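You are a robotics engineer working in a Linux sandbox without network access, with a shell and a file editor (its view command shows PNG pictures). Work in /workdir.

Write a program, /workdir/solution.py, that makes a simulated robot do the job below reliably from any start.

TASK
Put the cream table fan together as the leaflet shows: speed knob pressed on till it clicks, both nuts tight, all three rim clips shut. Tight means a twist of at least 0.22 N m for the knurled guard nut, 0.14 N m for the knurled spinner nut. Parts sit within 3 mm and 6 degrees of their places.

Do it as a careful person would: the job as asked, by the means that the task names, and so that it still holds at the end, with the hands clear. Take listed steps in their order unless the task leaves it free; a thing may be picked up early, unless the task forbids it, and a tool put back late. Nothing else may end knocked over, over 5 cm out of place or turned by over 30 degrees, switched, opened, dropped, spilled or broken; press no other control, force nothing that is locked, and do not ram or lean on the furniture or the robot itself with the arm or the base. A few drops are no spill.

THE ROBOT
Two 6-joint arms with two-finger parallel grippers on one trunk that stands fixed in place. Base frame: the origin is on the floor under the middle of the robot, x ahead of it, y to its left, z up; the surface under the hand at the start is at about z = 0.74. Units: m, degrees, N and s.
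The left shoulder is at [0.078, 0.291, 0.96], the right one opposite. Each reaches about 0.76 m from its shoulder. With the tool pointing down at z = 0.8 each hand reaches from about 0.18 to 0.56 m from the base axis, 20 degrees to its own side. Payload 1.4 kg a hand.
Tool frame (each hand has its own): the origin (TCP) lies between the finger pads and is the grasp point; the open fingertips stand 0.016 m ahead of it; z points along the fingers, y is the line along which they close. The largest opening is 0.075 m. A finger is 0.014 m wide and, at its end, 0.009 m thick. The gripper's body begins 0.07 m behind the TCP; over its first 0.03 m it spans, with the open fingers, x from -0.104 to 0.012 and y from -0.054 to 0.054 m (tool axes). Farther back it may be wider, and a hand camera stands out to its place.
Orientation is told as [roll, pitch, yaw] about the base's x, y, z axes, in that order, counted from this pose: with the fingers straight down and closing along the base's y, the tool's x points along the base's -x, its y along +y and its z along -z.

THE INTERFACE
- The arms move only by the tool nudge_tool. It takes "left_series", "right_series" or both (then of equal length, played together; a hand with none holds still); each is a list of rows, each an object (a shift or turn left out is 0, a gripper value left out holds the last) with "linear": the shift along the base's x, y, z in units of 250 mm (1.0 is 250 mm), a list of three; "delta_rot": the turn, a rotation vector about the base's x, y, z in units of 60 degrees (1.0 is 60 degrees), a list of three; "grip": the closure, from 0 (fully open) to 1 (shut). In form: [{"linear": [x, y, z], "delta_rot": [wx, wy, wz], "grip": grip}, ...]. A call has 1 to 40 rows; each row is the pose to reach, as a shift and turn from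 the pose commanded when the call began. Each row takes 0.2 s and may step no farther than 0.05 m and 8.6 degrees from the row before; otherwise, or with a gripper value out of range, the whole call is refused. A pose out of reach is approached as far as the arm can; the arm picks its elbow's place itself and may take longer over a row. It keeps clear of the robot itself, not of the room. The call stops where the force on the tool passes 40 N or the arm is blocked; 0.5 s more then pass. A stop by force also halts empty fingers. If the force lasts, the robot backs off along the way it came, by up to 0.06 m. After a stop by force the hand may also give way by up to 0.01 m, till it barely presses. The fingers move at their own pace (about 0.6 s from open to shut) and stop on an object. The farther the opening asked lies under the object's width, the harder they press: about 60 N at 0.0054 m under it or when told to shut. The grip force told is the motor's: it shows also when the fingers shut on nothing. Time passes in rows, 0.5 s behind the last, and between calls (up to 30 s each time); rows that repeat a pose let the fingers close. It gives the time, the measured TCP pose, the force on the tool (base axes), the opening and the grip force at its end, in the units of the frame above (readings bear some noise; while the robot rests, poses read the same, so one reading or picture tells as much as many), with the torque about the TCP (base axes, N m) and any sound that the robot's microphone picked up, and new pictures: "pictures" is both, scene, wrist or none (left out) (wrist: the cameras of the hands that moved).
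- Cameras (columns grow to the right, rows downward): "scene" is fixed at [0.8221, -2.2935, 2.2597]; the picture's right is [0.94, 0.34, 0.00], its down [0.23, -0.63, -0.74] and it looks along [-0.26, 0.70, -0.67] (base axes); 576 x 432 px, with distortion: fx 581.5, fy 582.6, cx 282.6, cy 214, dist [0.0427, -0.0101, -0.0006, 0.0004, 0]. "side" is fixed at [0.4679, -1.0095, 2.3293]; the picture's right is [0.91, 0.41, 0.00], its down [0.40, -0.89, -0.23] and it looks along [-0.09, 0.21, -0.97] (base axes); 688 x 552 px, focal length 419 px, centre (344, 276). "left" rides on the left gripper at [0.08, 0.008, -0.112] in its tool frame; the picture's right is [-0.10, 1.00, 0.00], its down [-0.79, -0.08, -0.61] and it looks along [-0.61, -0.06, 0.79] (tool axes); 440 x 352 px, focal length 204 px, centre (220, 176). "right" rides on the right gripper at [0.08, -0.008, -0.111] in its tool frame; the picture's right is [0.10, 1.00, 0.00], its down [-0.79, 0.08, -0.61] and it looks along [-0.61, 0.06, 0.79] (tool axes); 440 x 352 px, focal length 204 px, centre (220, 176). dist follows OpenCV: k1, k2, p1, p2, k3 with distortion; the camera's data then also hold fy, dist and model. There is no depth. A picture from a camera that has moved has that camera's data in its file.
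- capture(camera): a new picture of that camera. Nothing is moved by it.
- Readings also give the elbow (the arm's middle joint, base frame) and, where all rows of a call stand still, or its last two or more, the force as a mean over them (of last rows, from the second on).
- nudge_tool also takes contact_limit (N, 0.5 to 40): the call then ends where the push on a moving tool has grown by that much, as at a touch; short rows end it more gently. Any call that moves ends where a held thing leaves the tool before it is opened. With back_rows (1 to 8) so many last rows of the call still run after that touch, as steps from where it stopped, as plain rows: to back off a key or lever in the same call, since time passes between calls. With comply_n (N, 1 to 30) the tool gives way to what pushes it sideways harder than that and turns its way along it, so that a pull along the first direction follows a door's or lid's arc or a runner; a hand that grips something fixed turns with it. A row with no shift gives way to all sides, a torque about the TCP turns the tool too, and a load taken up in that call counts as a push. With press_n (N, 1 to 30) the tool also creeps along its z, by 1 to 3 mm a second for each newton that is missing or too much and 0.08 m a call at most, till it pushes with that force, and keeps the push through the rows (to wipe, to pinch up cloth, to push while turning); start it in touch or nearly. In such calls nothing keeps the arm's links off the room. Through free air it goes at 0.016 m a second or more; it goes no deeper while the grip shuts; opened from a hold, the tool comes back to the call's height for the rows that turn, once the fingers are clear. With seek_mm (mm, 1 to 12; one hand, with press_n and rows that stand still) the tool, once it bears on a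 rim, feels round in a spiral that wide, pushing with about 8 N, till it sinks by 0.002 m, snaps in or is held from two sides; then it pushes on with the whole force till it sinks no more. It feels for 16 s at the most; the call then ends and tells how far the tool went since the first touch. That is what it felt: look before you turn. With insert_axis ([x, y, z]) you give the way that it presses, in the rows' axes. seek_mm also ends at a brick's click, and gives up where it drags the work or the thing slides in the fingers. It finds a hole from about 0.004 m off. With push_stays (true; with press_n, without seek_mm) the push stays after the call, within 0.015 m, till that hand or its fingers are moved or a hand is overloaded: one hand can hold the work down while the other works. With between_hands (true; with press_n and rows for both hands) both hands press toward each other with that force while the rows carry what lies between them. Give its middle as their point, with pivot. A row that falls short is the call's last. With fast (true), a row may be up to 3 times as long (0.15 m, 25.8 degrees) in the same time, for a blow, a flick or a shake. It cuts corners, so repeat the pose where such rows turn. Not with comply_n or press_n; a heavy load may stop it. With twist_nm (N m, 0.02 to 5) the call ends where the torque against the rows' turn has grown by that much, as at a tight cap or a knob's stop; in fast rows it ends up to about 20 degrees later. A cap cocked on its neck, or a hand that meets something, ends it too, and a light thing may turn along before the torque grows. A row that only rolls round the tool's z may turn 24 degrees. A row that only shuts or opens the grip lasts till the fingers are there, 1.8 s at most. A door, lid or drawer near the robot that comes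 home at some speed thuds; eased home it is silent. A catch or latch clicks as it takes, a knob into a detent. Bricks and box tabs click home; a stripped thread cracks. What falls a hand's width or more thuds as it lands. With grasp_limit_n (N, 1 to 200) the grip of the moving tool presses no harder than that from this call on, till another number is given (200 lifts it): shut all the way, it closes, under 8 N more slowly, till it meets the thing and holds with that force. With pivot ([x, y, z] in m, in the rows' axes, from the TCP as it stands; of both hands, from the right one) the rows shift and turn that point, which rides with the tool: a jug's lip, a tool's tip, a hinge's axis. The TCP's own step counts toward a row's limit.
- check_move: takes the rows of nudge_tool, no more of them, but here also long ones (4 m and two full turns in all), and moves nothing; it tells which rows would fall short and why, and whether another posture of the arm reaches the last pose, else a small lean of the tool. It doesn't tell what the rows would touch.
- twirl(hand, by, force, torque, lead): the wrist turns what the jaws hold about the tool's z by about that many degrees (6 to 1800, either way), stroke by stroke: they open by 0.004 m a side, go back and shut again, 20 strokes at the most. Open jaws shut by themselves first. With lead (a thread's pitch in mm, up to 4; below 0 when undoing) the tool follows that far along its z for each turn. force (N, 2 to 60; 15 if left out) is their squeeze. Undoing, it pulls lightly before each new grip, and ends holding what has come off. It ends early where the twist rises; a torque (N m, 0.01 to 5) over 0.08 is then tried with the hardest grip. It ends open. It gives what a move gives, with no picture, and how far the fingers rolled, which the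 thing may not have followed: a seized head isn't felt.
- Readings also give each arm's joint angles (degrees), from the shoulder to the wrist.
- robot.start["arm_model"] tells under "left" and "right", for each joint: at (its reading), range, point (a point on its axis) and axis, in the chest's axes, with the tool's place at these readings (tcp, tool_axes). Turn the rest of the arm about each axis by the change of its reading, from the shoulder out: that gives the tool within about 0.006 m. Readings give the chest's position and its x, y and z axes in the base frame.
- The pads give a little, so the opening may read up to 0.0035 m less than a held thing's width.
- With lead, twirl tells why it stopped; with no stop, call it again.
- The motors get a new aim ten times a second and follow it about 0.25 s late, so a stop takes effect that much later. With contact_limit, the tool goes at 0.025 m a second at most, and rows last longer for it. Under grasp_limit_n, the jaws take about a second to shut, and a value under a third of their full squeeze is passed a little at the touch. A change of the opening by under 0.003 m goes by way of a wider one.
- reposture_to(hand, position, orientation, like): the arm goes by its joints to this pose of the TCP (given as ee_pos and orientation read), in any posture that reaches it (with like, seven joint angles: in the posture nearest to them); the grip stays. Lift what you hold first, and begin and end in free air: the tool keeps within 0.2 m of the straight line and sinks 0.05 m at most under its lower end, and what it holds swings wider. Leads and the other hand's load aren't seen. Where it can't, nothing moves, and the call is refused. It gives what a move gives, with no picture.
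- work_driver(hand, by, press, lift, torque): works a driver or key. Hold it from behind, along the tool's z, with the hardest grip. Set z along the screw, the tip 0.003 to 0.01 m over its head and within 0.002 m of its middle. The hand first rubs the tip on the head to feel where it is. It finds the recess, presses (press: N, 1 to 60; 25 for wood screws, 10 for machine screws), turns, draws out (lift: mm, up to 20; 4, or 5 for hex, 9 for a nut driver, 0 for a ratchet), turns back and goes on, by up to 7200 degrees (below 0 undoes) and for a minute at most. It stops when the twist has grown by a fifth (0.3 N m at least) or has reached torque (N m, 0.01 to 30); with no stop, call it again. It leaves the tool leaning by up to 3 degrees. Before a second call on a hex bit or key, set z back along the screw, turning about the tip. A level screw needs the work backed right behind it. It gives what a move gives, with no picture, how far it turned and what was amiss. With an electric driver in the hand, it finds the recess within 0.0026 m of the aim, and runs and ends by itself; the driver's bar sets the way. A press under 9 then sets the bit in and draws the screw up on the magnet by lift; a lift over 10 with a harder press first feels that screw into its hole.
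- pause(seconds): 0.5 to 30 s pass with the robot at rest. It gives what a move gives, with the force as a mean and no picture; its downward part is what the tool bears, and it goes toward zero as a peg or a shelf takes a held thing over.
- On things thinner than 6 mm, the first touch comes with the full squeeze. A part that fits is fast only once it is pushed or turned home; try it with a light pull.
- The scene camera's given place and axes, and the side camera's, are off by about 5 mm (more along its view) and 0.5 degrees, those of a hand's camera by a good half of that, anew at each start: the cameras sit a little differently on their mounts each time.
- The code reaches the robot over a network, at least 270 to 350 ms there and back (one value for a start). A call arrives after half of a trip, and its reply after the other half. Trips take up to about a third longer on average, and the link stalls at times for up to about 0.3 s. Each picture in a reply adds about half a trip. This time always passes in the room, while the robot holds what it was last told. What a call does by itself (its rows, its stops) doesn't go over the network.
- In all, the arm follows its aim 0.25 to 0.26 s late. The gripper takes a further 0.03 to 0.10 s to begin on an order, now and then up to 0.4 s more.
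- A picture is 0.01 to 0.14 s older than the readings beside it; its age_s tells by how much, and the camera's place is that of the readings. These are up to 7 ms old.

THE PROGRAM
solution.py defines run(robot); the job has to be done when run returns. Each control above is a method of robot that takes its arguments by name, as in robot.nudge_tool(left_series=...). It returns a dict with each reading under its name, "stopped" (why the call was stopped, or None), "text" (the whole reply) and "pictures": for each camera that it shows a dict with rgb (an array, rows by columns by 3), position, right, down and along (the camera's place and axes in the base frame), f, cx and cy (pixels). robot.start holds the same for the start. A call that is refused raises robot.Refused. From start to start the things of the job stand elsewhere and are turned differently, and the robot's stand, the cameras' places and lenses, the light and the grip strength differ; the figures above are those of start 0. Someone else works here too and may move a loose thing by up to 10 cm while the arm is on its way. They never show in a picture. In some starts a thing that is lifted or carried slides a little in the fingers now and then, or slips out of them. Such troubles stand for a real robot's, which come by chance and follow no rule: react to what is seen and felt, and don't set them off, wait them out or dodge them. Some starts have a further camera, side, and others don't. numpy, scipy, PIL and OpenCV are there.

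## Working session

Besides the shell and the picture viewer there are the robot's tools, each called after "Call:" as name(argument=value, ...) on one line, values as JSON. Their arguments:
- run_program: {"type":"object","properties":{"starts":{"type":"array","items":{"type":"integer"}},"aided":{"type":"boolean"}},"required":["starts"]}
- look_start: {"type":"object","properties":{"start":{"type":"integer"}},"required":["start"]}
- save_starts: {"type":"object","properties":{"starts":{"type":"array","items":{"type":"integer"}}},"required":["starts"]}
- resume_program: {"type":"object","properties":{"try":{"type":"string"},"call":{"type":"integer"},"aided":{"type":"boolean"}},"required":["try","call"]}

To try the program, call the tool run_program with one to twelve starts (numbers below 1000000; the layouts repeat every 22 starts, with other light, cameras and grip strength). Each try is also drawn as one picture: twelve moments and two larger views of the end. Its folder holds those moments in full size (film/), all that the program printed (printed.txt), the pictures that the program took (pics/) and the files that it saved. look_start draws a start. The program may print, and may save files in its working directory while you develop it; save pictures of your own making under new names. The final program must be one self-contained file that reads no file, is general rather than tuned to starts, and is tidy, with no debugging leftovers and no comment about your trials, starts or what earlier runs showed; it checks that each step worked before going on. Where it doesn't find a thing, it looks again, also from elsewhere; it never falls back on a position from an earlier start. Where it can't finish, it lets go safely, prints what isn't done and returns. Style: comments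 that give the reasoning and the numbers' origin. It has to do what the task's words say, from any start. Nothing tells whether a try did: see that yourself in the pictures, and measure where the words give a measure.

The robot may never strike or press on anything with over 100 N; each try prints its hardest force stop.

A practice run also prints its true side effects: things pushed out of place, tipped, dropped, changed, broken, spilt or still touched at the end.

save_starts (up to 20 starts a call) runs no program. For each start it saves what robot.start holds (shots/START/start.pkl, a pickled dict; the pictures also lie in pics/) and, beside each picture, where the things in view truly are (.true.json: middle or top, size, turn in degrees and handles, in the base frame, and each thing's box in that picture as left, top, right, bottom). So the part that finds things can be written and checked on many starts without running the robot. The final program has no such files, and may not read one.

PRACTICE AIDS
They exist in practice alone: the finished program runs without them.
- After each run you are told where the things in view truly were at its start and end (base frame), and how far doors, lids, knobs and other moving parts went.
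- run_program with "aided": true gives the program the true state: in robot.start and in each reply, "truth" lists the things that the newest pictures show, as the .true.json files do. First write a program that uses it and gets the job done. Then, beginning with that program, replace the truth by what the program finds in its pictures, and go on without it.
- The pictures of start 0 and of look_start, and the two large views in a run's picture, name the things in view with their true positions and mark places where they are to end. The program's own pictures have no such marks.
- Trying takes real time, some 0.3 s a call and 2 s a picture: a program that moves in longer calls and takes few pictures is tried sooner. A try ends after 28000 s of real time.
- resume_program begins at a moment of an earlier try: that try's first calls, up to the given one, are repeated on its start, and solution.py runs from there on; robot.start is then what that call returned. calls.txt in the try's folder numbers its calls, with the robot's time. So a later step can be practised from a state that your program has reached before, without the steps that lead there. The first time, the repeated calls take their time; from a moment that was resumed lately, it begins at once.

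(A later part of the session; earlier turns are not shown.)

```bash
cd /workdir; cat src/h_carry.py
```

```text
# ---------------------------------------------------------------- grasping and carrying

TURNS = np.arange(0, 360, 10.0)     # ways round a part from which a hand may come
LEANS = np.arange(0, 56, 5.0)
TIPS = np.tile(FINGER_POINTS[:, 2], 2) > -0.02


def fingertip(lean):
    """The point of the fingertips' end that a leaning hand brings onto a part's axis: near the lower corner."""
    ahead = 0.004 * np.clip(np.asarray(lean, float) / 20, -1, 1)
    return np.stack([ahead, 0 * ahead, 0 * ahead + 0.016], -1)


def pinch(azimuth, lean, low):
    """Tool poses that hold an upright cylinder, with the fingertips' lowest corner `low` over its foot.

    The fingers close along a level line, so the lean does not matter to the part."""
    azimuth, lean = np.broadcast_arrays(np.asarray(azimuth, float), np.asarray(lean, float))
    R, tip = tool(azimuth, lean), fingertip(lean)
    height = low + (0.007 - np.abs(tip[..., 0])) * np.abs(np.sin(np.radians(lean)))
    return height[..., None] * UP - apply(R, tip), R


def rim_grasps():
    """Tool poses on the rear guard's rim. Its wall slopes by 33 degrees, and so must the pads."""
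    side, lean, way = np.meshgrid([90.0, -90.0], np.arange(-10, 31, 5.0), TURNS, indexing="ij")
    slope = about([0, 1, 0], 33.0)
    R = slope @ tool(side, lean)
    p = [0.0868, 0, 0.033] - 0.012 * slope[:, 2] - apply(R, fingertip(lean))
    return apply(spin(way), p).reshape(-1, len(TURNS), 3), (spin(way) @ R).reshape(-1, len(TURNS), 3, 3), np.abs(lean).reshape(-1, len(TURNS))


class Hold:
    """The ways to hold a part: rows of like grasps, each from all ways round, in the part's frame."""

    def __init__(self, width, low=None, allowed=None):
        self.width = width
        self.opening = min(OPEN, width + 0.024)
        if low is None:
            self.p, self.R, lean = rim_grasps()
        else:
            way, lean = np.meshgrid(TURNS, LEANS)
            self.p, self.R = pinch(way, lean, low)
        self.cost = 0.003 * lean        # the more upright the hand, the better
        self.shunned = {hand: np.zeros(lean.shape) for hand in HANDS}   # what the grasps lose by failures
        self.allowed = np.ones(len(TURNS), bool) if allowed is None else allowed

    def fills(self, opening):
        """Whether the fingers' opening is that of the part; the pads give by up to 3.5 mm."""
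        return -0.0042 < opening - self.width < 0.004

    def shun(self, plan):
        """Make a grasp that has failed, and those like it, less likely to be chosen again."""
        rows, ways = np.indices(self.cost.shape)
        apart = np.hypot((rows - plan.row) / 2, wrap(ways - plan.way, len(TURNS)) / 3)
        self.shunned[plan.arm.name] += 0.25 * np.exp(-apart ** 2 / 2)

    def pose(self, row, way):
        return self.p[row, way], self.R[row, way]


class Plan:
    """A carry: the arm, its grasp, the degrees by which the part's goal is turned, and a mark for its ease."""

    GOOD = 1.25     # with 10 degrees left to every joint's limit and 9 mm of room, at both ends

    def __init__(self, mark=0.0, arm=None, row=0, way=0, turned=0.0):
        self.mark, self.arm, self.row, self.way, self.turned = mark, arm, row, way, turned


class Drag:
    """A slide of the propeller: marks for its end and for the whole, the arm and its tool's axes, the
    spot that is pushed on, the hub's way, and the parts that have to make room first."""

    def __init__(self, mark, gain, arm, spot, hubs, in_the_way):
        self.mark, self.gain, self.arm, self.R = mark, gain, arm, None
        self.spot, self.hubs, self.in_the_way = spot, hubs, in_the_way


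def best_of(plans):
    return max([Plan()] + list(plans), key=lambda plan: plan.mark)


def ablest(ends):
    """The arm that has the most ease at a goal."""
    return max(ends, key=lambda arm: ends[arm].clip(0).sum())


def lowest_tip(R):
    """From the TCP to the lowest point of the shut fingertips, for any stack of tool axes."""
    tips = FINGER_POINTS[FINGER_POINTS[:, 2] > 0.01]
    tips = np.r_[tips, tips * [1, -1, 1]] @ inverse(R)
    weight = np.exp(-(tips[..., 2:] - tips[..., 2:].min(-2, keepdims=True)) / 0.001)
    return (tips * weight).sum(-2) / weight.sum(-2)


HOVER = 0.04                                    # over a grasp: clear of all but the tallest part
# Spots on the blades' upper faces: the middle, and for an arm at full stretch one 11 mm from the tip.
BLADE_SPOTS = [spin(blade) @ spot for spot in ([0.056, 0, 0.011], [0.065, 0, 0.012]) for blade in (0, 120, 240)]


class Carrier(Finder):
    """Finds grasps, picks parts up and sets them down."""

    def __init__(self, robot):
        super().__init__(robot)
        # A finger beside the propeller's hub stands in a gap between blades; the other one then
        # stands over the low half of a blade, which leaves the hub's upper 12 mm to hold.
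        by_blades = np.isin((TURNS + 90) % 60, (40, 50))
        self.holds = {self.knob: Hold(0.0266, 0.003), self.nut: Hold(0.0442, 0.003), self.spinner: Hold(0.0302, 0.003),
                      self.propeller: Hold(0.0396, 0.014, by_blades), self.front: Hold(0.0494, 0.045),
                      self.rear: Hold(0.006)}
        self.taken_from = None      # the pose from which the part in hand was picked up
        self.last_pick = None       # the hold and the plan of the last pick

    def play(self, arm, p, R, width=None, **options):
        reply = super().play(arm, p, R, width, **options)
        part = self.held(arm)
        if part and ("left the tool" in (reply["stopped"] or "") or not self.holds[part].fills(arm.width)):
            # The first guess is that it has fallen straight down.
            falls = np.arange(0, 0.6, 0.003)
            gaps = clearance(self.known_obstacles(arm), part.at(part.outline) - falls[:, None, None] * UP, 0.0)
            part.pose = raised(part.pose, -falls[np.argmax(gaps < 0.003)])
            part.holder, part.strayed, part.dropped = None, True, True
            raise Trouble(f"the {part.name} has slipped out of the fingers")
        if "meet the other arm" in reply["text"]:
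            raise Trouble("the arms are in each other's way")
        return reply

    def hand_for(self, part, pose):
        """The tool pose that has a held part at a pose."""
        R = pose[1] @ part.in_hand[1].T
        return pose[0] - apply(R, part.in_hand[0]), R

    # ------------------------------------------------------------ choosing

    def ease(self, arm, poses, lift, width, but):
        """How easily a hand comes down on poses from a height: 1 is ample, under 0 it does not work."""
        q, above = arm.solve(*poses), arm.solve(*raised(poses, lift))
        ease = (np.minimum(arm.margin(q), arm.margin(above)) - 5) / 20
        fine = ease > 0
        if fine.any():
            centres, radii = arm_balls(arm, np.array([q[fine], above[fine]]), width)
            centres[0, :, :FINGER_COUNT][:, TIPS, 2] += 0.012   # the fingertips are meant to come near the ground
            room = clearance(self.known_obstacles(arm, but), centres, radii).min(0)
            # The clutter's map is a few mm too fat, but lacks thin wires: a near pass will do, a wide one is better.
            berth = clearance([self.clutter], centres, radii).min(0)
            ease[fine] = np.min([ease[fine], (room - 0.006) / 0.012, (berth - 0.002) / 0.04], 0)
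        return np.minimum(ease, 1)

    def ease_at(self, arm, part, pose, lift=HOVER):
        """The ease of each of a part's grasps, were the part at a pose."""
        hold = self.holds[part]
        return self.ease(arm, compose(pose, (hold.p, hold.R)), lift, hold.opening, [part])

    def pairing(self, arm, part, at_start, at_end, period):
        """The best grasp for both ends of a carry. The goal may be turned by any multiple of the period."""
        hold = self.holds[part]
        shifts = np.arange(0, len(TURNS), int((period or 10) / 10))
        at_end = np.array([np.roll(at_end, -shift, 1) for shift in shifts])
        least = np.minimum(at_start, at_end)
        marks = 1 + least + 0.1 * (at_start + at_end) - hold.cost - hold.shunned[arm.name]
        marks = np.where((least > 0) & hold.allowed, np.maximum(marks, 0.01), 0)
        shift, row, way = np.unravel_index(marks.argmax(), marks.shape)
        return Plan(marks.max(), arm, row, way, TURNS[shifts[shift]])

    def plan(self, part, pose, ends, period):
        """The best carry from a pose; ends has each arm's ease at the goal."""
        return best_of(self.pairing(arm, part, self.ease_at(arm, part, pose), at_end, period)
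                       for arm, at_end in ends.items() if at_end.max() > 0)

    def space(self, part, spots, but=()):
        """How much room a part would have round it at places on the bench."""
        # A small part needs room for the fingers that will fetch it.
        others = [lambda points, t=t: t.distance(points) - 0.015 * t.small
                  for t in self.things if t is not part and t not in but]
        others += [self.clutter]
        room = np.min([distance(spots + height * UP) for distance in others for height in (0.01, 0.03)], 0) - part.radius
        return np.where(inside(self.area, spots[:, :2], 0.01 - 0.6 * part.radius), room, -1.0)

    # ------------------------------------------------------------ doing

    def pick(self, part, plan):
        self.last_pick = self.holds[part], plan
        self.take_up(plan.arm, part, self.holds[part].pose(plan.row, plan.way))

    def take_up(self, arm, part, tool_pose):
        """Grip a part and lift it. The tool's pose is given in the part's frame."""
        hold = self.holds[part]
        grasp = lambda height: raised(compose(part.pose, tool_pose), height)
        self.send(arm, grasp(HOVER), hold.opening)
        self.confirm(part, [self.look(arm)])
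        self.line(arm, *grasp(0.008), step=0.008)
        self.confirm(part, [self.look(arm)], 0.002)
        if self.settle(arm, *grasp(0), within=0.0012) > 0.004:
            part.strayed = True
            raise Trouble(f"the fingers do not get round the {part.name}")
        self.grip(arm, 0, on=hold.width)
        if not hold.fills(arm.width):
            part.strayed = True
            raise Trouble(f"the fingers did not get hold of the {part.name}")
        # A part that is on the shaft has to come straight off it.
        on_shaft = norm((part.p - self.fan.p)[:2]) < 0.03
        above = grasp(max(TABLE + SHAFT_TOP + 0.01 - part.p[2], 0.015) if on_shaft else HOVER)
        if part.p[2] < TABLE + 0.005 and part.tilt < 5:
            self.taken_from = part.pose
        part.holder, part.on_fan, part.in_hand = arm, None, relative(arm.pose(), part.pose)
        if part is not self.rear:
            part.in_hand[0][1] = 0      # the fingers have centred it
        part.as_gripped, part.as_slid = part.in_hand, None
        self.line(arm, *above, step=0.005 if on_shaft else 0.015)
        self.track_load(arm, [self.look(arm)])

    def let_go(self, arm, width):
        """Open the fingers with the arm gone slack, so that it does not spring."""
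        part = self.held(arm)
        self.lean_on(arm)
        if part:
            part.holder = None
        self.grip(arm, width)

    def draw_back(self, arm):
        """Draw the open fingers back along themselves, and a little up."""
        p, R = arm.pose()
        for back in (0.03 * R[:, 2] - 0.012 * UP, 0.03 * R[:, 2], -0.02 * UP):
            if arm.margin(arm.solve(p - back, R)) > 2:
                return self.line(arm, p - back, step=0.015)

    def set_down(self, arm, goal):
        part = self.held(arm)
        self.travel(arm, self.hand_for(part, raised(goal, HOVER)))
        self.line(arm, *self.hand_for(part, raised(goal, 0.005)), step=0.012)
        self.line(arm, *self.hand_for(part, raised(goal, -0.001)), lead=self.lag(arm), step=0.003)
        self.let_go(arm, self.holds[part].opening)
        self.place(part, (np.r_[part.p[:2], TABLE], spin(part.yaw)))
        self.draw_back(arm)

    def free_spots(self, part, arm):
        """Where a part can stand on the bench, beginning with the spots that are best for an arm."""
        spots = np.transpose(grid(np.arange(0.2, 0.8, 0.02), np.arange(-0.4, 0.4, 0.02), [TABLE]))
        space = self.space(part, spots)
        spots, space = spots[space > 0.012], space[space > 0.012]
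        # A hand has the most freedom about half a metre from its shoulder.
        off = np.abs(norm((spots - arm.shoulder)[:, :2]) - 0.5)
        return spots[np.argsort(off - np.minimum(space, 0.06) + 0.1 * norm(spots - part.p))]

    def turn_up(self, part):
        """Turn a small part that has toppled towards upright, about the line between the pads, and put it down.

        Let go within 45 degrees of upright, it falls on its foot. Where the hand cannot lean so far, it leaves the
        part on its side, or at worst on its head, such that it can go on from there."""
        azimuths, leans = np.meshgrid(TURNS, np.arange(-40, 56, 5.0), indexing="ij")
        R, middle, opening = tool(azimuths, leans), part.height / 2 * UP, self.holds[part].opening
        round_about = lambda point: (point + 0.001 * UP - 0.012 * R[..., 2], R)     # the fingertips reach 4 mm past it
        grasps, axis = round_about(part.at(middle)), part.pose[1][:, 2] @ R
        pitch = np.degrees(np.arctan2(-axis[..., 0], -axis[..., 2]))     # the part's tilt in an upright hand
        ways = []
        for arm in self.arms:
            at_start = self.ease(arm, grasps, HOVER, opening, [part]) * (np.abs(axis[..., 1]) < 0.1)
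            for spot in self.free_spots(part, arm)[:40:4] if at_start.max() > 0 else []:
                at_end = self.ease(arm, round_about(spot + middle), HOVER, opening, [part]).clip(None, 0.4)
                for first in zip(*np.nonzero(at_start > 0)):
                    tilt = wrap(pitch[first] - leans)
                    # With its top ahead, a part is next gripped with the fingers leaning back, else leaning far ahead.
                    onward = np.where(tilt > 0, at_end[:, :6].max(1)[:, None], at_end[:, -4:].max(1)[:, None])
                    tilt, ease = np.abs(tilt), np.minimum(at_start[first], at_end)
                    rest = np.select([tilt < 41, onward <= 0, np.abs(tilt - 90) < 26, tilt > 160], [4 - tilt / 60, 0, 1 + onward, onward])
                    marks = (ease + rest) * (ease > 0) * (rest > 0)
                    ways.append((marks.max(), arm, spot, first, np.unravel_index(marks.argmax(), marks.shape)))
        mark, arm, spot, first, last = max(ways, key=lambda way: way[0], default=[0] * 5)
        if mark <= 0:
            raise Trouble(f"no hand can turn the {part.name} upright")
        self.take_up(arm, part, relative(part.pose, (grasps[0][first], R[first])))
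        attitude = R[last] @ part.in_hand[1]
        self.set_down(arm, part.on_bench((spot - attitude @ middle, attitude)))
        part.strayed = part.dropped = True

    def plan_relay(self, part, worth, reach):
        """A carry to a spot of the bench to which `worth` gives a better mark, and that goal; or None.

        reach: the arm that will most likely take the part on from there."""
        starts = {arm: self.ease_at(arm, part, part.pose) for arm in self.arms}
        best, goal, tried = Plan(worth(part.pose) + 0.2), None, 0
        for spot in self.free_spots(part, reach):
            first = best_of(self.pairing(arm, part, at_start, self.ease_at(arm, part, (spot, spin(part.yaw))), None)
                            for arm, at_start in starts.items() if at_start.max() > 0)
            if first.mark:
                pose, tried = (spot, spin(part.yaw + first.turned)), tried + 1
                second = worth(pose)
                first.mark = min(first.mark + 0.3, second) + 0.01 * second
                if first.mark > best.mark:
                    best, goal = first, pose
            if best.mark > Plan.GOOD + 0.3 or tried > (25 if goal else 80):
                break
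        return goal and (best, goal)

    def relay(self, part, worth, reach):
        """Put a part on a spot of the bench to which `worth` gives a better mark; returns whether there was one."""
        found = self.plan_relay(part, worth, reach)
        if found:
            self.pick(part, found[0])
            self.set_down(found[0].arm, found[1])
        return bool(found)

    def supposing(self, thing, pose, question):
        """Answer a question as if a thing were at another pose."""
        real, thing.pose = thing.pose, pose
        answer = question()
        thing.pose = real
        return answer

    # ------------------------------------------------------------ with the shut fingertips

    def touches(self, arm, part, point, R=None):
        """Tool axes with which the fingertips might bear on a point of a part, and their ease; the upright are liked."""
        if R is None:
            azimuths = self.facing(arm, point) + np.arange(-70, 71, 10.0)
            R = tool(*grid(azimuths, np.arange(10, 71, 4.0), np.arange(-105, 106, 15.0)))
        return R, self.ease(arm, (point - lowest_tip(R), R), 0.025, 0, [part]) * (0.8 - 0.2 * R[:, 2, 2])

    def touch(self, arm, R, part, spot, depth, check):
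        """Set the shut fingertips on a spot of a part, and go on by a depth. check: tests a picture on the way."""
        tip = lowest_tip(R)
        self.send(arm, (part.at(spot) - tip + 0.025 * UP, R), 0.0)
        check([self.look(arm)])
        self.line(arm, part.at(spot) - tip + 0.012 * UP, R, step=0.005)
        self.settle(arm, part.at(spot) - tip + 0.005 * UP, R, within=0.0015)
        self.line(arm, part.at(spot) - tip - depth * UP, R, lead=self.lag(arm, push=1.0), step=0.003)

    def plan_drag(self, worth):
        """How to slide the propeller, by a fingertip on a blade, to where `worth` gives it a better mark; or None."""
        part = self.propeller
        worth_at = lru_cache(None)(lambda x, y: worth(np.array([0.02 * x, 0.02 * y, TABLE])))
        nuts = [nut for nut in (self.nut, self.spinner) if not nut.on_fan]
        least = min(0.008, self.space(part, part.p[None], nuts)[0] - 0.002)
        holds = []
        for spot in BLADE_SPOTS:
            for arm in self.arms:
                R, ease = self.touches(arm, part, part.at(spot))
                some = self.random.permutation(np.flatnonzero(ease > 0.4 * max(ease.max(), 0)))[:200]
                holds += [(spot, arm, R[some], ease[some])] * bool(len(some))
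        drags = []
        for way, distance in zip(*grid(np.arange(0, 360, 15.0), np.arange(0.03, 0.22, 0.02))):
            hubs = part.p + np.linspace(0, distance, 9)[:, None] * heading(way)
            if holds and self.space(part, hubs, nuts).min() > least:
                mark = worth_at(*np.round(hubs[-1, :2] / 0.02).astype(int))
                in_the_way = [nut for nut in nuts if self.in_swath(nut, nut.p, hubs)]
                for spot, arm, R, ease in holds:
                    # The blade rises by 15 degrees anticlockwise, and the push tips it outward by 11.
                    # Down a slope of 17 degrees the fingertip slides off, and the sooner the nearer the tip.
                    askew = np.radians(way - part.yaw - bearing(spot))
                    downhill = 11 * np.cos(askew) - 15 * np.sin(askew)
                    cost = distance + 0.3 * len(in_the_way) + 0.04 * max(downhill - 5, 0) + 0.3 * (norm(spot) > 0.06)
                    drags.append((Drag(mark, mark - cost, arm, spot, hubs, in_the_way), R, ease))
        here = worth_at(*np.round(part.p[:2] / 0.02).astype(int))
        best, best_total = None, -np.inf
        for drag, R, ease in sorted(drags, key=lambda entry: -entry[0].gain):
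            if drag.mark > here + 0.05 and drag.gain + 0.6 * ease.max() > best_total + 0.02:
                for tip in drag.hubs[[8, 4]] + part.pose[1] @ drag.spot:
                    ease = np.minimum(ease, self.touches(drag.arm, part, tip, R)[1])
                    R, ease = R[ease > 0], ease[ease > 0]
                if len(ease) and drag.gain + 0.6 * ease.max() > best_total:
                    best, best_total, drag.R = drag, drag.gain + 0.6 * ease.max(), R[ease.argmax()]
        return best

    def in_swath(self, part, spot, hubs):
        return norm((hubs - spot)[:, :2]).min() < self.propeller.radius + part.radius + 0.012

    def drag(self, drag):
        """Slide the propeller over the bench, and find where it has got to.

        Its friction on the bench acts right under the fingertip, so it does not turn."""
        part, arm = self.propeller, drag.arm
        # The propeller tips till the blade rests on the bench, which takes the fingertip down by 7 mm.
        self.touch(arm, drag.R, part, drag.spot, 0.007, lambda views: self.confirm(part, views))
        self.lean_on(arm, 4.0)
        start, R = arm.pose()
        way = (drag.hubs[-1] - part.p) * [1, 1, 0]
        self.line(arm, start + way + 0.012 * unit(way), R, push=4.0, step=0.008)   # the soft arm trails by 12 mm
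        self.lean_on(arm)
        part.pose, part.strayed = (part.p + (arm.pose()[0] - start) * [1, 1, 0], part.pose[1]), True
        self.line(arm, arm.pose()[0] + 0.032 * UP, R, step=0.008)
        if not self.refit(part, [self.look(arm)], [0.006, 0.006, 0.001, 0, 0, 4], FAR):
            self.find_again(part)
```

```bash
cd /workdir; cat src/i_build.py
```

```text
# ---------------------------------------------------------------- putting the fan together

# Where each part's foot belongs, in the fan's frame.
KNOB_SEAT, REAR_SEAT, NUT_SEAT = STEM + 0.001 * UP, FACE * UP, 0.1507 * UP
PROPELLER_SEAT, SPINNER_SEAT, FRONT_SEAT = 0.169 * UP, 0.1945 * UP, 0.181 * UP
PROPELLER_CLEAR = SHAFT_TOP - PROPELLER_SEAT[2] + 0.016
FRONT_CLEAR = SPINNER_SEAT[2] + 0.019 - FRONT_SEAT[2] + 0.012     # over the spinner nut
# A clip is pushed by this point inside the shut fingertips, on an arc of this radius about its hinge.
KNUCKLE, ARC = np.array([0.0, 0.0, 0.010]), 0.0185


class Fitter(Carrier):
    """The leaflet's steps. Each may be run again after a failure, from wherever its part then is."""

    hanging = NO_LEAD   # the lag of the hand that last came down through free air with a part

    def seat_ease(self, part, seat, lift):
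        """Each arm's ease at a seat. Leaning by over 40 degrees, a hand neither sees nor holds its part well."""
        cost = self.holds[part].cost
        return {arm: self.ease_at(arm, part, (self.fan.at(seat), self.fan.pose[1]), lift) - 24 * np.maximum(cost - 0.12, 0)
                for arm in self.arms}

    def both_views(self, arm, watched):
        return [self.look(arm)] + ([self.look(self.other(arm))] if watched else [])

    def offset(self, part, seat):
        """How far a part is beside and above its seat."""
        off = relative(self.fan.pose, part.pose)[0] - seat
        return norm(off[:2]), off[2]

    def over(self, part, seat, height):
        """The tool pose that has the held part so high over its seat, which is a pose in the fan's frame."""
        return self.hand_for(part, raised(compose(self.fan.pose, seat), height))

    def bring(self, arm, seat, clear, gap):
        """Carry the held part over its seat at a clear height, and let it hang `gap` over the seat, true to the
        fan as both hands' cameras see the two. Returns whether the other hand found a place to watch from."""
        part = self.held(arm)
        self.travel(arm, self.over(part, seat, clear))
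        target = self.fan.at(seat[0]) + gap * UP
        own = unit((target - self.camera(arm, *arm.pose())[0]) * [1, 1, 0])
        # Seen from the side, and 35 degrees from above, which also shows what is inside the guard.
        watched = self.watch(self.other(arm), target, lambda sight: -np.abs(sight @ own) - np.abs(sight[:, 2] + 0.57),
                             through=[part, self.fan, self.rear])
        self.track_both(arm, watched)
        self.settle(arm, *self.over(part, seat, clear), within=0.0025)
        self.line(arm, *self.over(part, seat, gap), lead=self.lag(arm), step=0.006)
        self.align(arm, seat, gap, watched)
        return watched

    def track_both(self, arm, watched):
        views = self.both_views(arm, watched)
        self.track_fan(views)
        self.track_load(arm, views)

    def align(self, arm, seat, height, watched):
        """Look and correct till the held part hangs plumb over its seat."""
        part = self.held(arm)
        for _ in range(4):
            self.track_both(arm, watched)
            beside, above = self.offset(part, seat[0])
            askew = np.degrees(norm(rotvec(part.pose[1] @ (self.fan.pose[1] @ seat[1]).T)))
            off = max(beside, askew / 1500, abs(above - height) / 5)
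            if off > 0.0006:
                self.settle(arm, *self.over(part, seat, height))
            if off < 0.0015:
                break
        self.hanging = self.lag(arm)

    def pushing(self, push):
        """The lead with which a part that is let down bears on its seat with so many N."""
        return self.hanging[0] - push / STIFFNESS * UP, self.hanging[1]

    def lower(self, arm, seat, entry):
        """Let the held part down on its seat, which it meets at the height `entry`; returns how high it stays.

        From here on the fan guides the part, and correcting would only shove the fan."""
        part = self.held(arm)
        above = lambda: self.offset(part, seat[0])[1]
        if entry > 0.008:
            self.line(arm, *self.over(part, seat, entry - 0.006), lead=self.hanging, step=0.002)
            if above() > entry - 0.002:
                self.feel_in(arm, self.over(part, seat, entry - 0.006), self.hanging)
            if above() > entry - 0.002:
                return above()
        self.line(arm, *self.over(part, seat, 0), lead=self.pushing(1.5), step=0.003)
        if part is self.rear and above() > 0.002:     # it may stand on the pins
            rocked = [self.over(part, (seat[0], seat[1] @ spin(angle)), 0) for angle in 3 * np.sin(np.linspace(0, 4 * np.pi, 25))]
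            self.trace(arm, *map(np.array, zip(*rocked)), lead=self.pushing(2.0), step=0.003)
        return above()

    def feel_in(self, arm, pose, lead):
        """Circle a part that bears on a rim. The joints' friction swallows the first 3 mm of the circles."""
        share = np.linspace(0, 1, 40)
        radius = 0.0055 * np.minimum(np.minimum(4 * share, 0.5 + 0.6 * share), 8 * (1 - share))
        self.trace(arm, pose[0] + radius[:, None] * heading(900 * share), np.array([pose[1]] * 40), lead=lead, step=0.003)

    def lift_off(self, arm, place, height):
        """Raise the held part from its place, with pulls too light to lift the fan; returns whether it came."""
        part = self.held(arm)
        seat = place, spin(part.yaw - self.fan.yaw)
        while self.offset(part, place)[1] < height - 0.003:
            before = self.offset(part, place)[1]
            self.line(arm, *self.over(part, seat, before + 0.013), lead=self.hanging, step=0.004)
            if self.offset(part, place)[1] < before + 0.003:
                return False
        return True

    def leave(self, arm, width=None):
        """Let go of a part on the fan."""
        part = self.held(arm)
        self.let_go(arm, width or self.holds[part].opening)
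        part.on_fan = relative(self.fan.pose, part.pose)

    def seated(self, part, seat, views, proud=0.0):
        """Whether pictures show a part on its seat, or at most `proud` over it.

        On its seat it is centred by its fit, so sideways the pictures need only rule out that it lies beside it."""
        self.track_fan(views)
        if not self.refit(part, views, [0.001, 0.001, 0.002, 2, 2, 3], FAR[2:]):
            return False
        beside, above = self.offset(part, seat)
        return beside < 0.004 and above < proud + 0.0022 and part.tilt < 4

    def put_on(self, part, place, period, clear, entry, proud=0.0):
        """Fetch a part and lower it on its place, which it meets at the height `entry`. It may stay `proud` over it."""
        plan = self.fetch(part, self.seat_ease(part, place, clear), period)
        arm, seat = plan.arm, (place, spin(plan.turned))
        watched = self.bring(arm, seat, clear, entry + 0.004)
        for _ in range(3):
            if self.lower(arm, seat, entry) < proud + 0.003:
                break
            if not self.lift_off(arm, place, entry + 0.004):
                self.line(arm, *self.over(part, seat, 0), lead=self.pushing(3.0), step=0.003)
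                break
            self.settle(arm, *self.over(part, seat, entry + 0.004), within=0.001)
            self.align(arm, seat, entry + 0.004, watched)
        else:
            raise Trouble(f"the {part.name} does not go on")
        self.leave(arm)
        self.draw_back(arm)
        if not self.seated(part, place, self.both_views(arm, watched), proud):
            raise Trouble(f"the {part.name} does not sit on its place")

    # ------------------------------------------------------------ knob

    def fit_knob(self):
        """Hang the knob on its stem, then press it home with the fingertips: held, it would be tilted and jam."""
        knob, top = self.knob, self.knob.height * UP
        if not (knob.on_fan and self.offset(knob, KNOB_SEAT)[1] < 0.006):
            self.sounds = ""
            self.put_on(knob, KNOB_SEAT, None, 0.03, STEM_TOP - KNOB_SEAT[2], 0.003)
        ways = []
        for arm in self.arms:
            R, ease = self.touches(arm, knob, knob.at(top))
            R, ease = R[ease > 0], ease[ease > 0]
            # The less the wrist has to be strained, the surer is the push's direction.
            strain = norm(arm.strain(arm.solve(knob.at(top) - lowest_tip(R), R)))
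            ways += [(mark, arm, axes) for mark, axes in zip(np.minimum(ease, 0.6) - 40 * strain, R)]
        if not ways:
            raise Trouble("no hand reaches the speed knob")
        _, arm, R = max(ways, key=lambda way: way[0])
        clicked = lambda: "snap" in self.sounds or "click" in self.sounds
        if not clicked():
            self.touch(arm, R, knob, top, 0.001, self.track_fan)
            for push in (5, 10, 15, 20, 25, 30):
                if not clicked():
                    self.lean_on(arm, push)
            self.lean_on(arm)
            self.line(arm, arm.pose()[0] + 0.025 * UP, R, step=0.008)
            self.seated(knob, KNOB_SEAT, [self.look(arm)])
        if not clicked():
            raise Trouble("the speed knob does not click")

    # ------------------------------------------------------------ rear guard and propeller

    def fit_rear_guard(self):
        if not self.rear.on_fan:
            self.look_ahead()
        self.put_on(self.rear, REAR_SEAT, 180, SHAFT_TOP - FACE + 0.015, BOSS_TOP - FACE)

    def later(self, question):
        """Answer a question about the time when the rear guard will be on the fan."""
        return self.supposing(self.rear, (self.fan.at(REAR_SEAT), self.fan.pose[1]), question)

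    def ends(self, part):
        """Each arm's ease in bringing a nut or the front guard to the fan."""
        if part is self.front:
            return self.later(lambda: self.seat_ease(part, FRONT_SEAT, FRONT_CLEAR))
        return self.later(lambda: self.stroke_ease(part, NUT_SEAT if part is self.nut else SPINNER_SEAT)[1])

    def shift(self, part, taken=lambda spot: False):
        """Move a part whose turn is still to come to where it is better to be had, and off the spots that are taken."""
        ends = self.ends(part)
        worth = lambda pose: -1.0 if taken(pose[0]) else self.later(lambda: self.plan(part, pose, ends, part.period).mark)
        return self.relay(part, worth, ablest(ends))

    def make_room(self, part, worth, reach):
        """Move a later part off a spot where this one can be handed on; returns whether that was possible."""
        for other in (self.spinner, self.front):
            if other is not part and not other.on_fan:
                found = self.supposing(other, raised(other.pose, -1.0), lambda: self.plan_relay(part, worth, reach))
                if found and self.shift(other, lambda spot: norm(spot - found[1][0]) < part.span + other.span + 0.02):
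                    return True
        return False

    def fetch(self, part, ends, period):
        """Pick a part up with a grasp that also works at its goal, first bringing it nearer if need be."""
        worth = lambda pose: self.plan(part, pose, ends, period).mark
        for _ in range(4):
            mark = worth(part.pose)
            if mark >= Plan.GOOD or not (self.relay(part, worth, ablest(ends)) or not mark and self.make_room(part, worth, ablest(ends))):
                break
        plan = self.plan(part, part.pose, ends, period)
        if not plan.mark:
            raise Trouble(f"no hand can carry the {part.name} to the fan")
        self.pick(part, plan)
        return plan

    def propeller_marks(self):
        """A mark for where the propeller lies, and a function that gives such a mark for any spot.

        It is that of the carry to the fan; where a hand can at least pick it up and hand it on, it is up to 0.9."""
        part = self.propeller
        ends = self.later(lambda: self.seat_ease(part, PROPELLER_SEAT, PROPELLER_CLEAR))

        def worth(spot, turns=(-1, 0, 1)):      # a drag may turn it a little
            starts = {arm: self.later(lambda: self.ease_at(arm, part, (spot, part.pose[1]))) for arm in self.arms}
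            mark = min(best_of(self.pairing(arm, part, np.roll(at_start, turned, 1), ends[arm], None)
                               for arm, at_start in starts.items()).mark for turned in turns)
            mark = max(mark, 0.9 * max((ease * self.holds[part].allowed).max() for ease in starts.values()))
            # Of spots that are out of reach, the nearer are better.
            return mark or -4 * max(min(norm((spot - arm.shoulder)[:2]) for arm in self.arms) - 0.6, 0)

        return worth(part.p, [0]), worth

    def draw_propeller_near(self):
        """The propeller mostly lies too far away to be gripped by its hub; a blade is nearer."""
        for _ in range(6):
            mark, worth = self.propeller_marks()
            drag = mark < Plan.GOOD and self.plan_drag(worth)
            if not drag or drag.mark < mark + 0.05:
                return
            if not drag.in_the_way:
                self.drag(drag)
            elif not self.shift(drag.in_the_way[0], lambda spot: self.in_swath(drag.in_the_way[0], spot, drag.hubs)):
                return

    def look_ahead(self):
        """The mounted rear guard overhangs the bench: first move the parts to which it would bar the way."""
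        for nut in (self.nut, self.spinner):
            if self.later(lambda: max(self.ease_at(arm, nut, nut.pose).max() for arm in self.arms)) < 0.3:
                self.shift(nut)
        mark, worth = self.propeller_marks()
        if mark < 0.5:
            drag = self.later(lambda: self.plan_drag(worth))
            if not drag or drag.mark < 0.5:
                self.draw_propeller_near()

    def fit_propeller(self):
        if self.propeller.p[2] < TABLE + 0.005:
            self.draw_propeller_near()
        self.put_on(self.propeller, PROPELLER_SEAT, None, PROPELLER_CLEAR, SHAFT_TOP - PROPELLER_SEAT[2])

    # ------------------------------------------------------------ nuts

    def fit_guard_nut(self):
        self.screw_on(self.nut, NUT_SEAT, BOSS_TOP, 0.22)

    def fit_spinner(self):
        self.screw_on(self.spinner, SPINNER_SEAT, SHAFT_TOP, 0.14)

    def stroke_ease(self, nut, place):
        """The longest stroke (degrees) that a hand makes with ease, and each arm's ease for grasps that begin it."""
        above, down = self.seat_ease(nut, place, SHAFT_TOP - place[2] + 0.012), self.seat_ease(nut, place, 0.012)
        for stroke in (100, 80, 60, 40):
            ends = {arm: np.min([above[arm]] + [np.roll(down[arm], k, 1) for k in range(stroke // 10 + 1)], 0) for arm in self.arms}
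            if max(ease.max() for ease in ends.values()) > 0.4:
                break
        return stroke, ends

    def swing(self, arm, degrees, **options):
        """Turn the hand clockwise about the fan's shaft, which is how both threads tighten."""
        p, R = arm.pose()
        turns = spin(np.linspace(0, -degrees, 30)[1:])
        return self.trace(arm, self.fan.p + turns @ (p - self.fan.p), turns @ R, **options)

    def start_nut(self, arm, seat, top, stroke, clear):
        """Set the held nut on its thread and turn it till a light pull shows that the thread has taken it."""
        nut, entry = self.held(arm), top - seat[0][2]
        for _ in range(4):
            self.bring(arm, seat, clear, entry + 0.004)
            self.line(arm, *self.over(nut, seat, entry - 0.004), lead=self.pushing(1.0), step=0.002)
            self.park(self.other(arm))
            self.swing(arm, stroke, lead=(-0.003 * UP, np.eye(3)), swing=5, twist_nm=0.1)
            if not self.lift_off(arm, seat[0], clear):
                return self.lean_on(arm)
        raise Trouble(f"the thread does not take the {nut.name}")

    def regrip(self, arm, nut, row, azimuth, force, lead):
        """Swing the open hand back round a nut on the fan, and grip it there.

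        The joints' friction is the same at each stroke: returns the lead that will make up for it next time."""
        centre = np.r_[self.fan.p[:2], nut.p[2]], np.eye(3)
        now = bearing(arm.pose()[1][:, 1]) - 90
        p, R = compose(centre, pinch(np.linspace(azimuth - wrap(azimuth - now), azimuth, 30)[1:], LEANS[row], 0.0035))
        self.trace(arm, p, R, lead=lead)
        lead = self.lag(arm)
        if norm(arm.pose()[0] - p[-1]) > 0.0018:
            self.settle(arm, p[-1], R[-1], within=0.0015)
        self.grip(arm, 0, force, self.holds[nut].width)
        if not self.holds[nut].fills(arm.width):
            nut.strayed = True
            raise Trouble(f"the fingers did not get hold of the {nut.name}")
        return lead

    def measure_nut(self, arm, nut, place):
        """How high over its seat a nut is on its thread: as the hand's camera shows it, or else as reckoned."""
        views = [self.look(arm)]
        self.track_fan(views)
        self.place(nut, (np.r_[self.fan.p[:2], nut.p[2]], np.eye(3)))
        self.refit(nut, views, [0.0005, 0.0005, 0.002, 1, 1, 0])
        return self.offset(nut, place)[1]

    def screw_on(self, nut, place, top, tight):
        """Run a nut down its thread in strokes, and tighten it to well over `tight` (N m)."""
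        clear, opening = SHAFT_TOP - place[2] + 0.012, self.holds[nut].width + 0.012
        stroke, ends = self.stroke_ease(nut, place)
        if nut.on_fan:
            plan = best_of(self.pairing(arm, nut, ease, ease, 360) for arm, ease in ends.items())
            if not plan.mark:
                raise Trouble(f"no hand can turn the {nut.name}")
            arm, azimuth = plan.arm, self.fan.yaw + TURNS[plan.way]
            grasp = compose((np.r_[self.fan.p[:2], nut.p[2]], np.eye(3)), pinch(azimuth, LEANS[plan.row], 0.0035))
            self.send(arm, raised(grasp, clear - 0.01), opening)
            self.track_fan([self.look(arm)])
            self.line(arm, *grasp, step=0.01)
        else:
            plan = self.fetch(nut, ends, None)
            arm, azimuth = plan.arm, self.fan.yaw + TURNS[plan.way] + plan.turned
            self.start_nut(arm, (place, spin(plan.turned)), top, stroke, clear)
            self.leave(arm, opening)
        # Both threads have a pitch of 1.25 mm, so 10 mm of them take 8 turns.
        snug, lead, above = 0, NO_LEAD, 0.0     # snug: how many strokes on end have stopped on their twist
        for count in range(int(11 * 360 / stroke)):
            if snug or count % 4 == 0:
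                above = self.measure_nut(arm, nut, place)
            if snug and above < 0.0015 * snug:
                self.regrip(arm, nut, plan.row, azimuth, 50, lead)
                # Pushing down keeps the fan from turning along. Slow rows keep the stop from coming late.
                self.lean_on(arm, 4.0)
                reply = self.swing(arm, min(stroke, 50), push=4.0, swing=1.5, twist_nm=1.6 * tight)
                self.let_go(arm, opening)
                if "torque" in (reply["stopped"] or ""):
                    self.draw_back(arm)
                    if self.measure_nut(arm, nut, place) < 0.003:
                        return
                    raise Trouble(f"the {nut.name} has jammed above its seat")
                snug = min(snug, 1)
            else:
                lead = self.regrip(arm, nut, plan.row, azimuth, 20, lead)
                reply = self.swing(arm, stroke, lead=(-0.0005 * UP, np.eye(3)), swing=7 if above > 0.003 else 5, twist_nm=0.075)
                snug = snug + 1 if "torque" in (reply["stopped"] or "") else 0
                self.grip(arm, opening)
                self.place(nut, raised(nut.pose, -0.00125 * stroke / 360 * (not snug)))
        raise Trouble(f"the {nut.name} does not get tight")

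    # ------------------------------------------------------------ front guard and clips

    def fit_front_guard(self):
        self.put_on(self.front, FRONT_SEAT, 120, FRONT_CLEAR, 0.006)

    def clip_views(self):
        """Pictures of the clips, from above and as far as can be from outside: the cage then hides the least."""
        views = []
        for arm in self.arms:
            self.park(self.other(arm))
            for clip in CLIP_TURNS:
                outward = self.front.pose[1] @ heading(clip)
                if self.watch(arm, self.front.at(spin(clip) @ HINGE), lambda sight: -2 * np.abs(sight[:, 2] + 0.75) - sight @ outward,
                              through=[self.front, self.rear]):
                    views.append(self.look(arm))
        if not (views and self.refit(self.front, views, [0.003, 0.003, 0.001, 1, 1, 0], FAR[2:])):
            raise Trouble("the front guard is not to be seen on the fan")
        self.track_clips(views, 66)
        # The guard sits on the rear one, so the fan is wherever the guard is; its base tells how it is turned.
        seen = self.front.pose
        guess = seen[0] - FRONT_SEAT, self.fan.pose[1]
        found = fit(self.fan.shape, views, guess, [0.001, 0.001, 0.001, 0, 0, 3], FAR[2:], self.covers(self.fan))
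        self.place(self.fan, found.pose if found.support > THERE else guess)
        self.place(self.front, seen)
        return views

    def is_shut(self, clip, views):
        """Whether the views would show a clip's tab if it were open, and do not."""
        marks, pixels = (table[0] for table in tab_marks(views, self.front.pose, [clip], CLIP_ANGLES, self.blue_covers()))
        return pixels[-1] > 40 and marks[1:].max() < max(marks[0], TAB_SEEN)

    def turn_front(self, degrees):
        """Turn the front guard on the rim, by its cap."""
        guard, hold = self.front, self.holds[self.front]
        ends = self.seat_ease(guard, FRONT_SEAT, 0.025)
        plan = best_of(self.pairing(arm, guard, np.roll(ease, 1, 1), np.minimum(ease, np.roll(ease, 2, 1)), 360) for arm, ease in ends.items())
        if not plan.mark:
            raise Trouble("no hand can turn the front guard")
        arm = plan.arm
        grasp = lambda height: raised(compose((guard.p, self.fan.pose[1]), hold.pose(plan.row, plan.way - 1)), height)
        self.send(arm, grasp(0.025), hold.opening)
        self.line(arm, *grasp(0.005), step=0.01)
        self.settle(arm, *grasp(0), within=0.001)
        self.grip(arm, 0, 20, hold.width)
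        self.swing(arm, -degrees, lead=self.lag(arm), swing=2)
        self.let_go(arm, hold.opening)
        self.place(guard, (guard.p, guard.pose[1] @ spin(degrees)))
        self.draw_back(arm)

    def square_front(self):
        """See that the front guard has a clip at the fan's back, as in the leaflet; returns the last pictures."""
        for _ in range(4):
            views = self.clip_views()
            askew = wrap(self.front.yaw - self.fan.yaw, 120)
            if abs(askew) < 2.5:
                return views
            self.turn_front(-askew)
        raise Trouble("the front guard stays turned off its place")

    def on_arc(self, clip, R, angle, radius=ARC):
        """Where the TCP is when the fingertips stand at an angle from straight below a clip's hinge."""
        local = HINGE + radius * about([0, -1, 0], np.asarray(angle, float)) @ -UP
        return self.front.at(local @ spin(clip).T) - apply(R, KNUCKLE)

    def pusher(self, arm, clip):
        """The tool axes with which a hand best pushes a clip shut, and a mark for them."""
        azimuth, lean, roll = grid(self.facing(arm, self.front.p) + np.arange(-120, 121, 10.0), np.arange(0, 91, 10.0), np.arange(-90, 91, 45.0))
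        R = tool(azimuth, lean, roll)
        dome = self.front.bodies[:-len(CLIP_TURNS)]
        obstacles = self.known_obstacles(arm, [self.front]) + [self.clutter, lambda points: self.front.distance(points, dome)]
        margin, room = np.full(len(R), 99.0), np.full(len(R), 1.0)
        for angle, radius in ((150, 0.045), (150, ARC), (90, ARC), (30, ARC), (60, 0.04)):
            q = arm.solve(self.on_arc(clip, R, angle, radius), R)
            margin = np.minimum(margin, arm.margin(q))
            good = (margin > 5) & (room > 0.001)
            centres, radii = arm_balls(arm, q[good], 0)
            behind = np.r_[np.tile(FINGER_POINTS[:, 2], 2) < 0.004, np.ones(len(radii) - FINGER_COUNT, bool)]
            room[good] = np.minimum(room[good], clearance(obstacles, centres[:, behind], radii[behind]))
        inward = unit(-self.front.pose[1] @ heading(clip) - UP)
        marks = 2 + R[:, :, 2] @ inward + 60 * np.minimum(room, 0.012) + np.minimum(margin, 20) / 40 - 0.001 * np.abs(roll)
        marks *= (margin > 5) & (room > 0.001)
        return marks.max(), arm, R[marks.argmax()]

    def push_clip(self, clip, last):
        """Swing a clip down with the shut fingertips, to the angle `last`. It takes 1 to 2 N."""
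        mark, arm, R = max((self.pusher(arm, clip) for arm in self.arms), key=lambda way: way[0])
        if not mark:
            raise Trouble("no hand reaches one of the clips")
        self.send(arm, (self.on_arc(clip, R, 150, 0.045), R), 0.0)
        views = [self.look(arm)]    # the last push may have turned the guard
        if self.refit(self.front, views, [0.0015, 0.0015, 0.0007, 0, 0, 0]):
            self.track_clips(views, 12)
        self.line(arm, self.on_arc(clip, R, 150, 0.025), R, step=0.01)
        self.settle(arm, self.on_arc(clip, R, 150), R, within=0.001)
        lead = self.lag(arm)
        for angles in np.array_split(np.linspace(150, last, 25)[1:], 4):
            self.trace(arm, self.on_arc(clip, R, angles), np.array([R] * len(angles)), lead=lead, step=0.003)
        self.line(arm, self.on_arc(clip, R, 60, 0.04), R, step=0.01)

    def shut_clips(self):
        self.square_front()
        open_clips = CLIP_TURNS
        for last in (25, 20, 15, 15):
            for clip in open_clips:
                self.push_clip(clip, last)
            views = self.square_front()
            open_clips = [clip for clip in CLIP_TURNS if not self.is_shut(clip, views)]
            if not open_clips:
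                return
        raise Trouble("a clip stays open")

    # ------------------------------------------------------------ failures

    def clear_hands(self):
        """Put back what a hand still holds, or leave it on the fan if it is fast there, and park both."""
        for arm in self.arms:
            part = self.held(arm)
            if part:
                self.park(self.other(arm))
            if part and norm((part.p - self.fan.at(STEM if part is self.knob else UP))[:2]) < 0.01:
                place = relative(self.fan.pose, part.pose)[0]
                if not self.lift_off(arm, place, (STEM_TOP + 0.01 if part is self.knob else 0.225) - place[2]):
                    self.leave(arm)
                    self.draw_back(arm)
        for arm in sorted(self.arms, key=lambda arm: self.held(arm) is not None):
            if self.held(arm):
                self.set_down(arm, self.taken_from)
            elif 0.002 < arm.width and arm.gripping:
                self.let_go(arm, min(OPEN, arm.width + 0.02))
                self.draw_back(arm)
            self.park(arm)
            # After a stop at speed the robot's aim is not where the hand was read. At rest here it is, to 3 mm.
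            if norm(arm.aim[0] - arm.read[0]) > 0.006:
                arm.aim = arm.read

    def recover(self, thing):
        """Find a thing if it has strayed, and set it on its foot if it has toppled."""
        for _ in range(5):
            if thing.strayed:
                self.find_again(thing)
            if thing.tilt < 45 or not thing.small:
                return
            self.turn_up(thing)
        raise Trouble(f"the {thing.name} does not stay upright")

    def persist(self, step, tries=7):
        """Do a step; after a failure clear the hands, find what has strayed, and do it again."""
        for attempt in range(tries):
            try:
                if attempt:
                    self.clear_hands()
                for thing in self.things:
                    self.recover(thing)
                return step()
            except Trouble as why:
                print(f"{step.__name__}: {why}")
                trouble = why
                if self.last_pick:
                    self.last_pick[0].shun(self.last_pick[1])
                for arm in self.arms:       # better a shaky reach than none
                    arm.reserve *= 0.5 if attempt > 2 else 1
        raise trouble


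def run(robot):
    fitter = Fitter(robot)
    steps = [("the speed knob", fitter.fit_knob), ("the rear guard", fitter.fit_rear_guard),
             ("the guard nut", fitter.fit_guard_nut), ("the propeller", fitter.fit_propeller),
             ("the spinner nut", fitter.fit_spinner), ("the front guard", fitter.fit_front_guard),
             ("the rim clips", fitter.shut_clips)]
    try:
        fitter.take_stock()
        while steps:
            fitter.persist(steps[0][1])
            steps.pop(0)
        print("The fan is put together.")
    except Trouble as why:
        print(f"Giving up: {why}. Not done: {', '.join(name for name, _ in steps)}.")
    for _ in range(3):
        try:
            return fitter.clear_hands()
        except Trouble as why:
            print(f"Clearing the hands: {why}")
```

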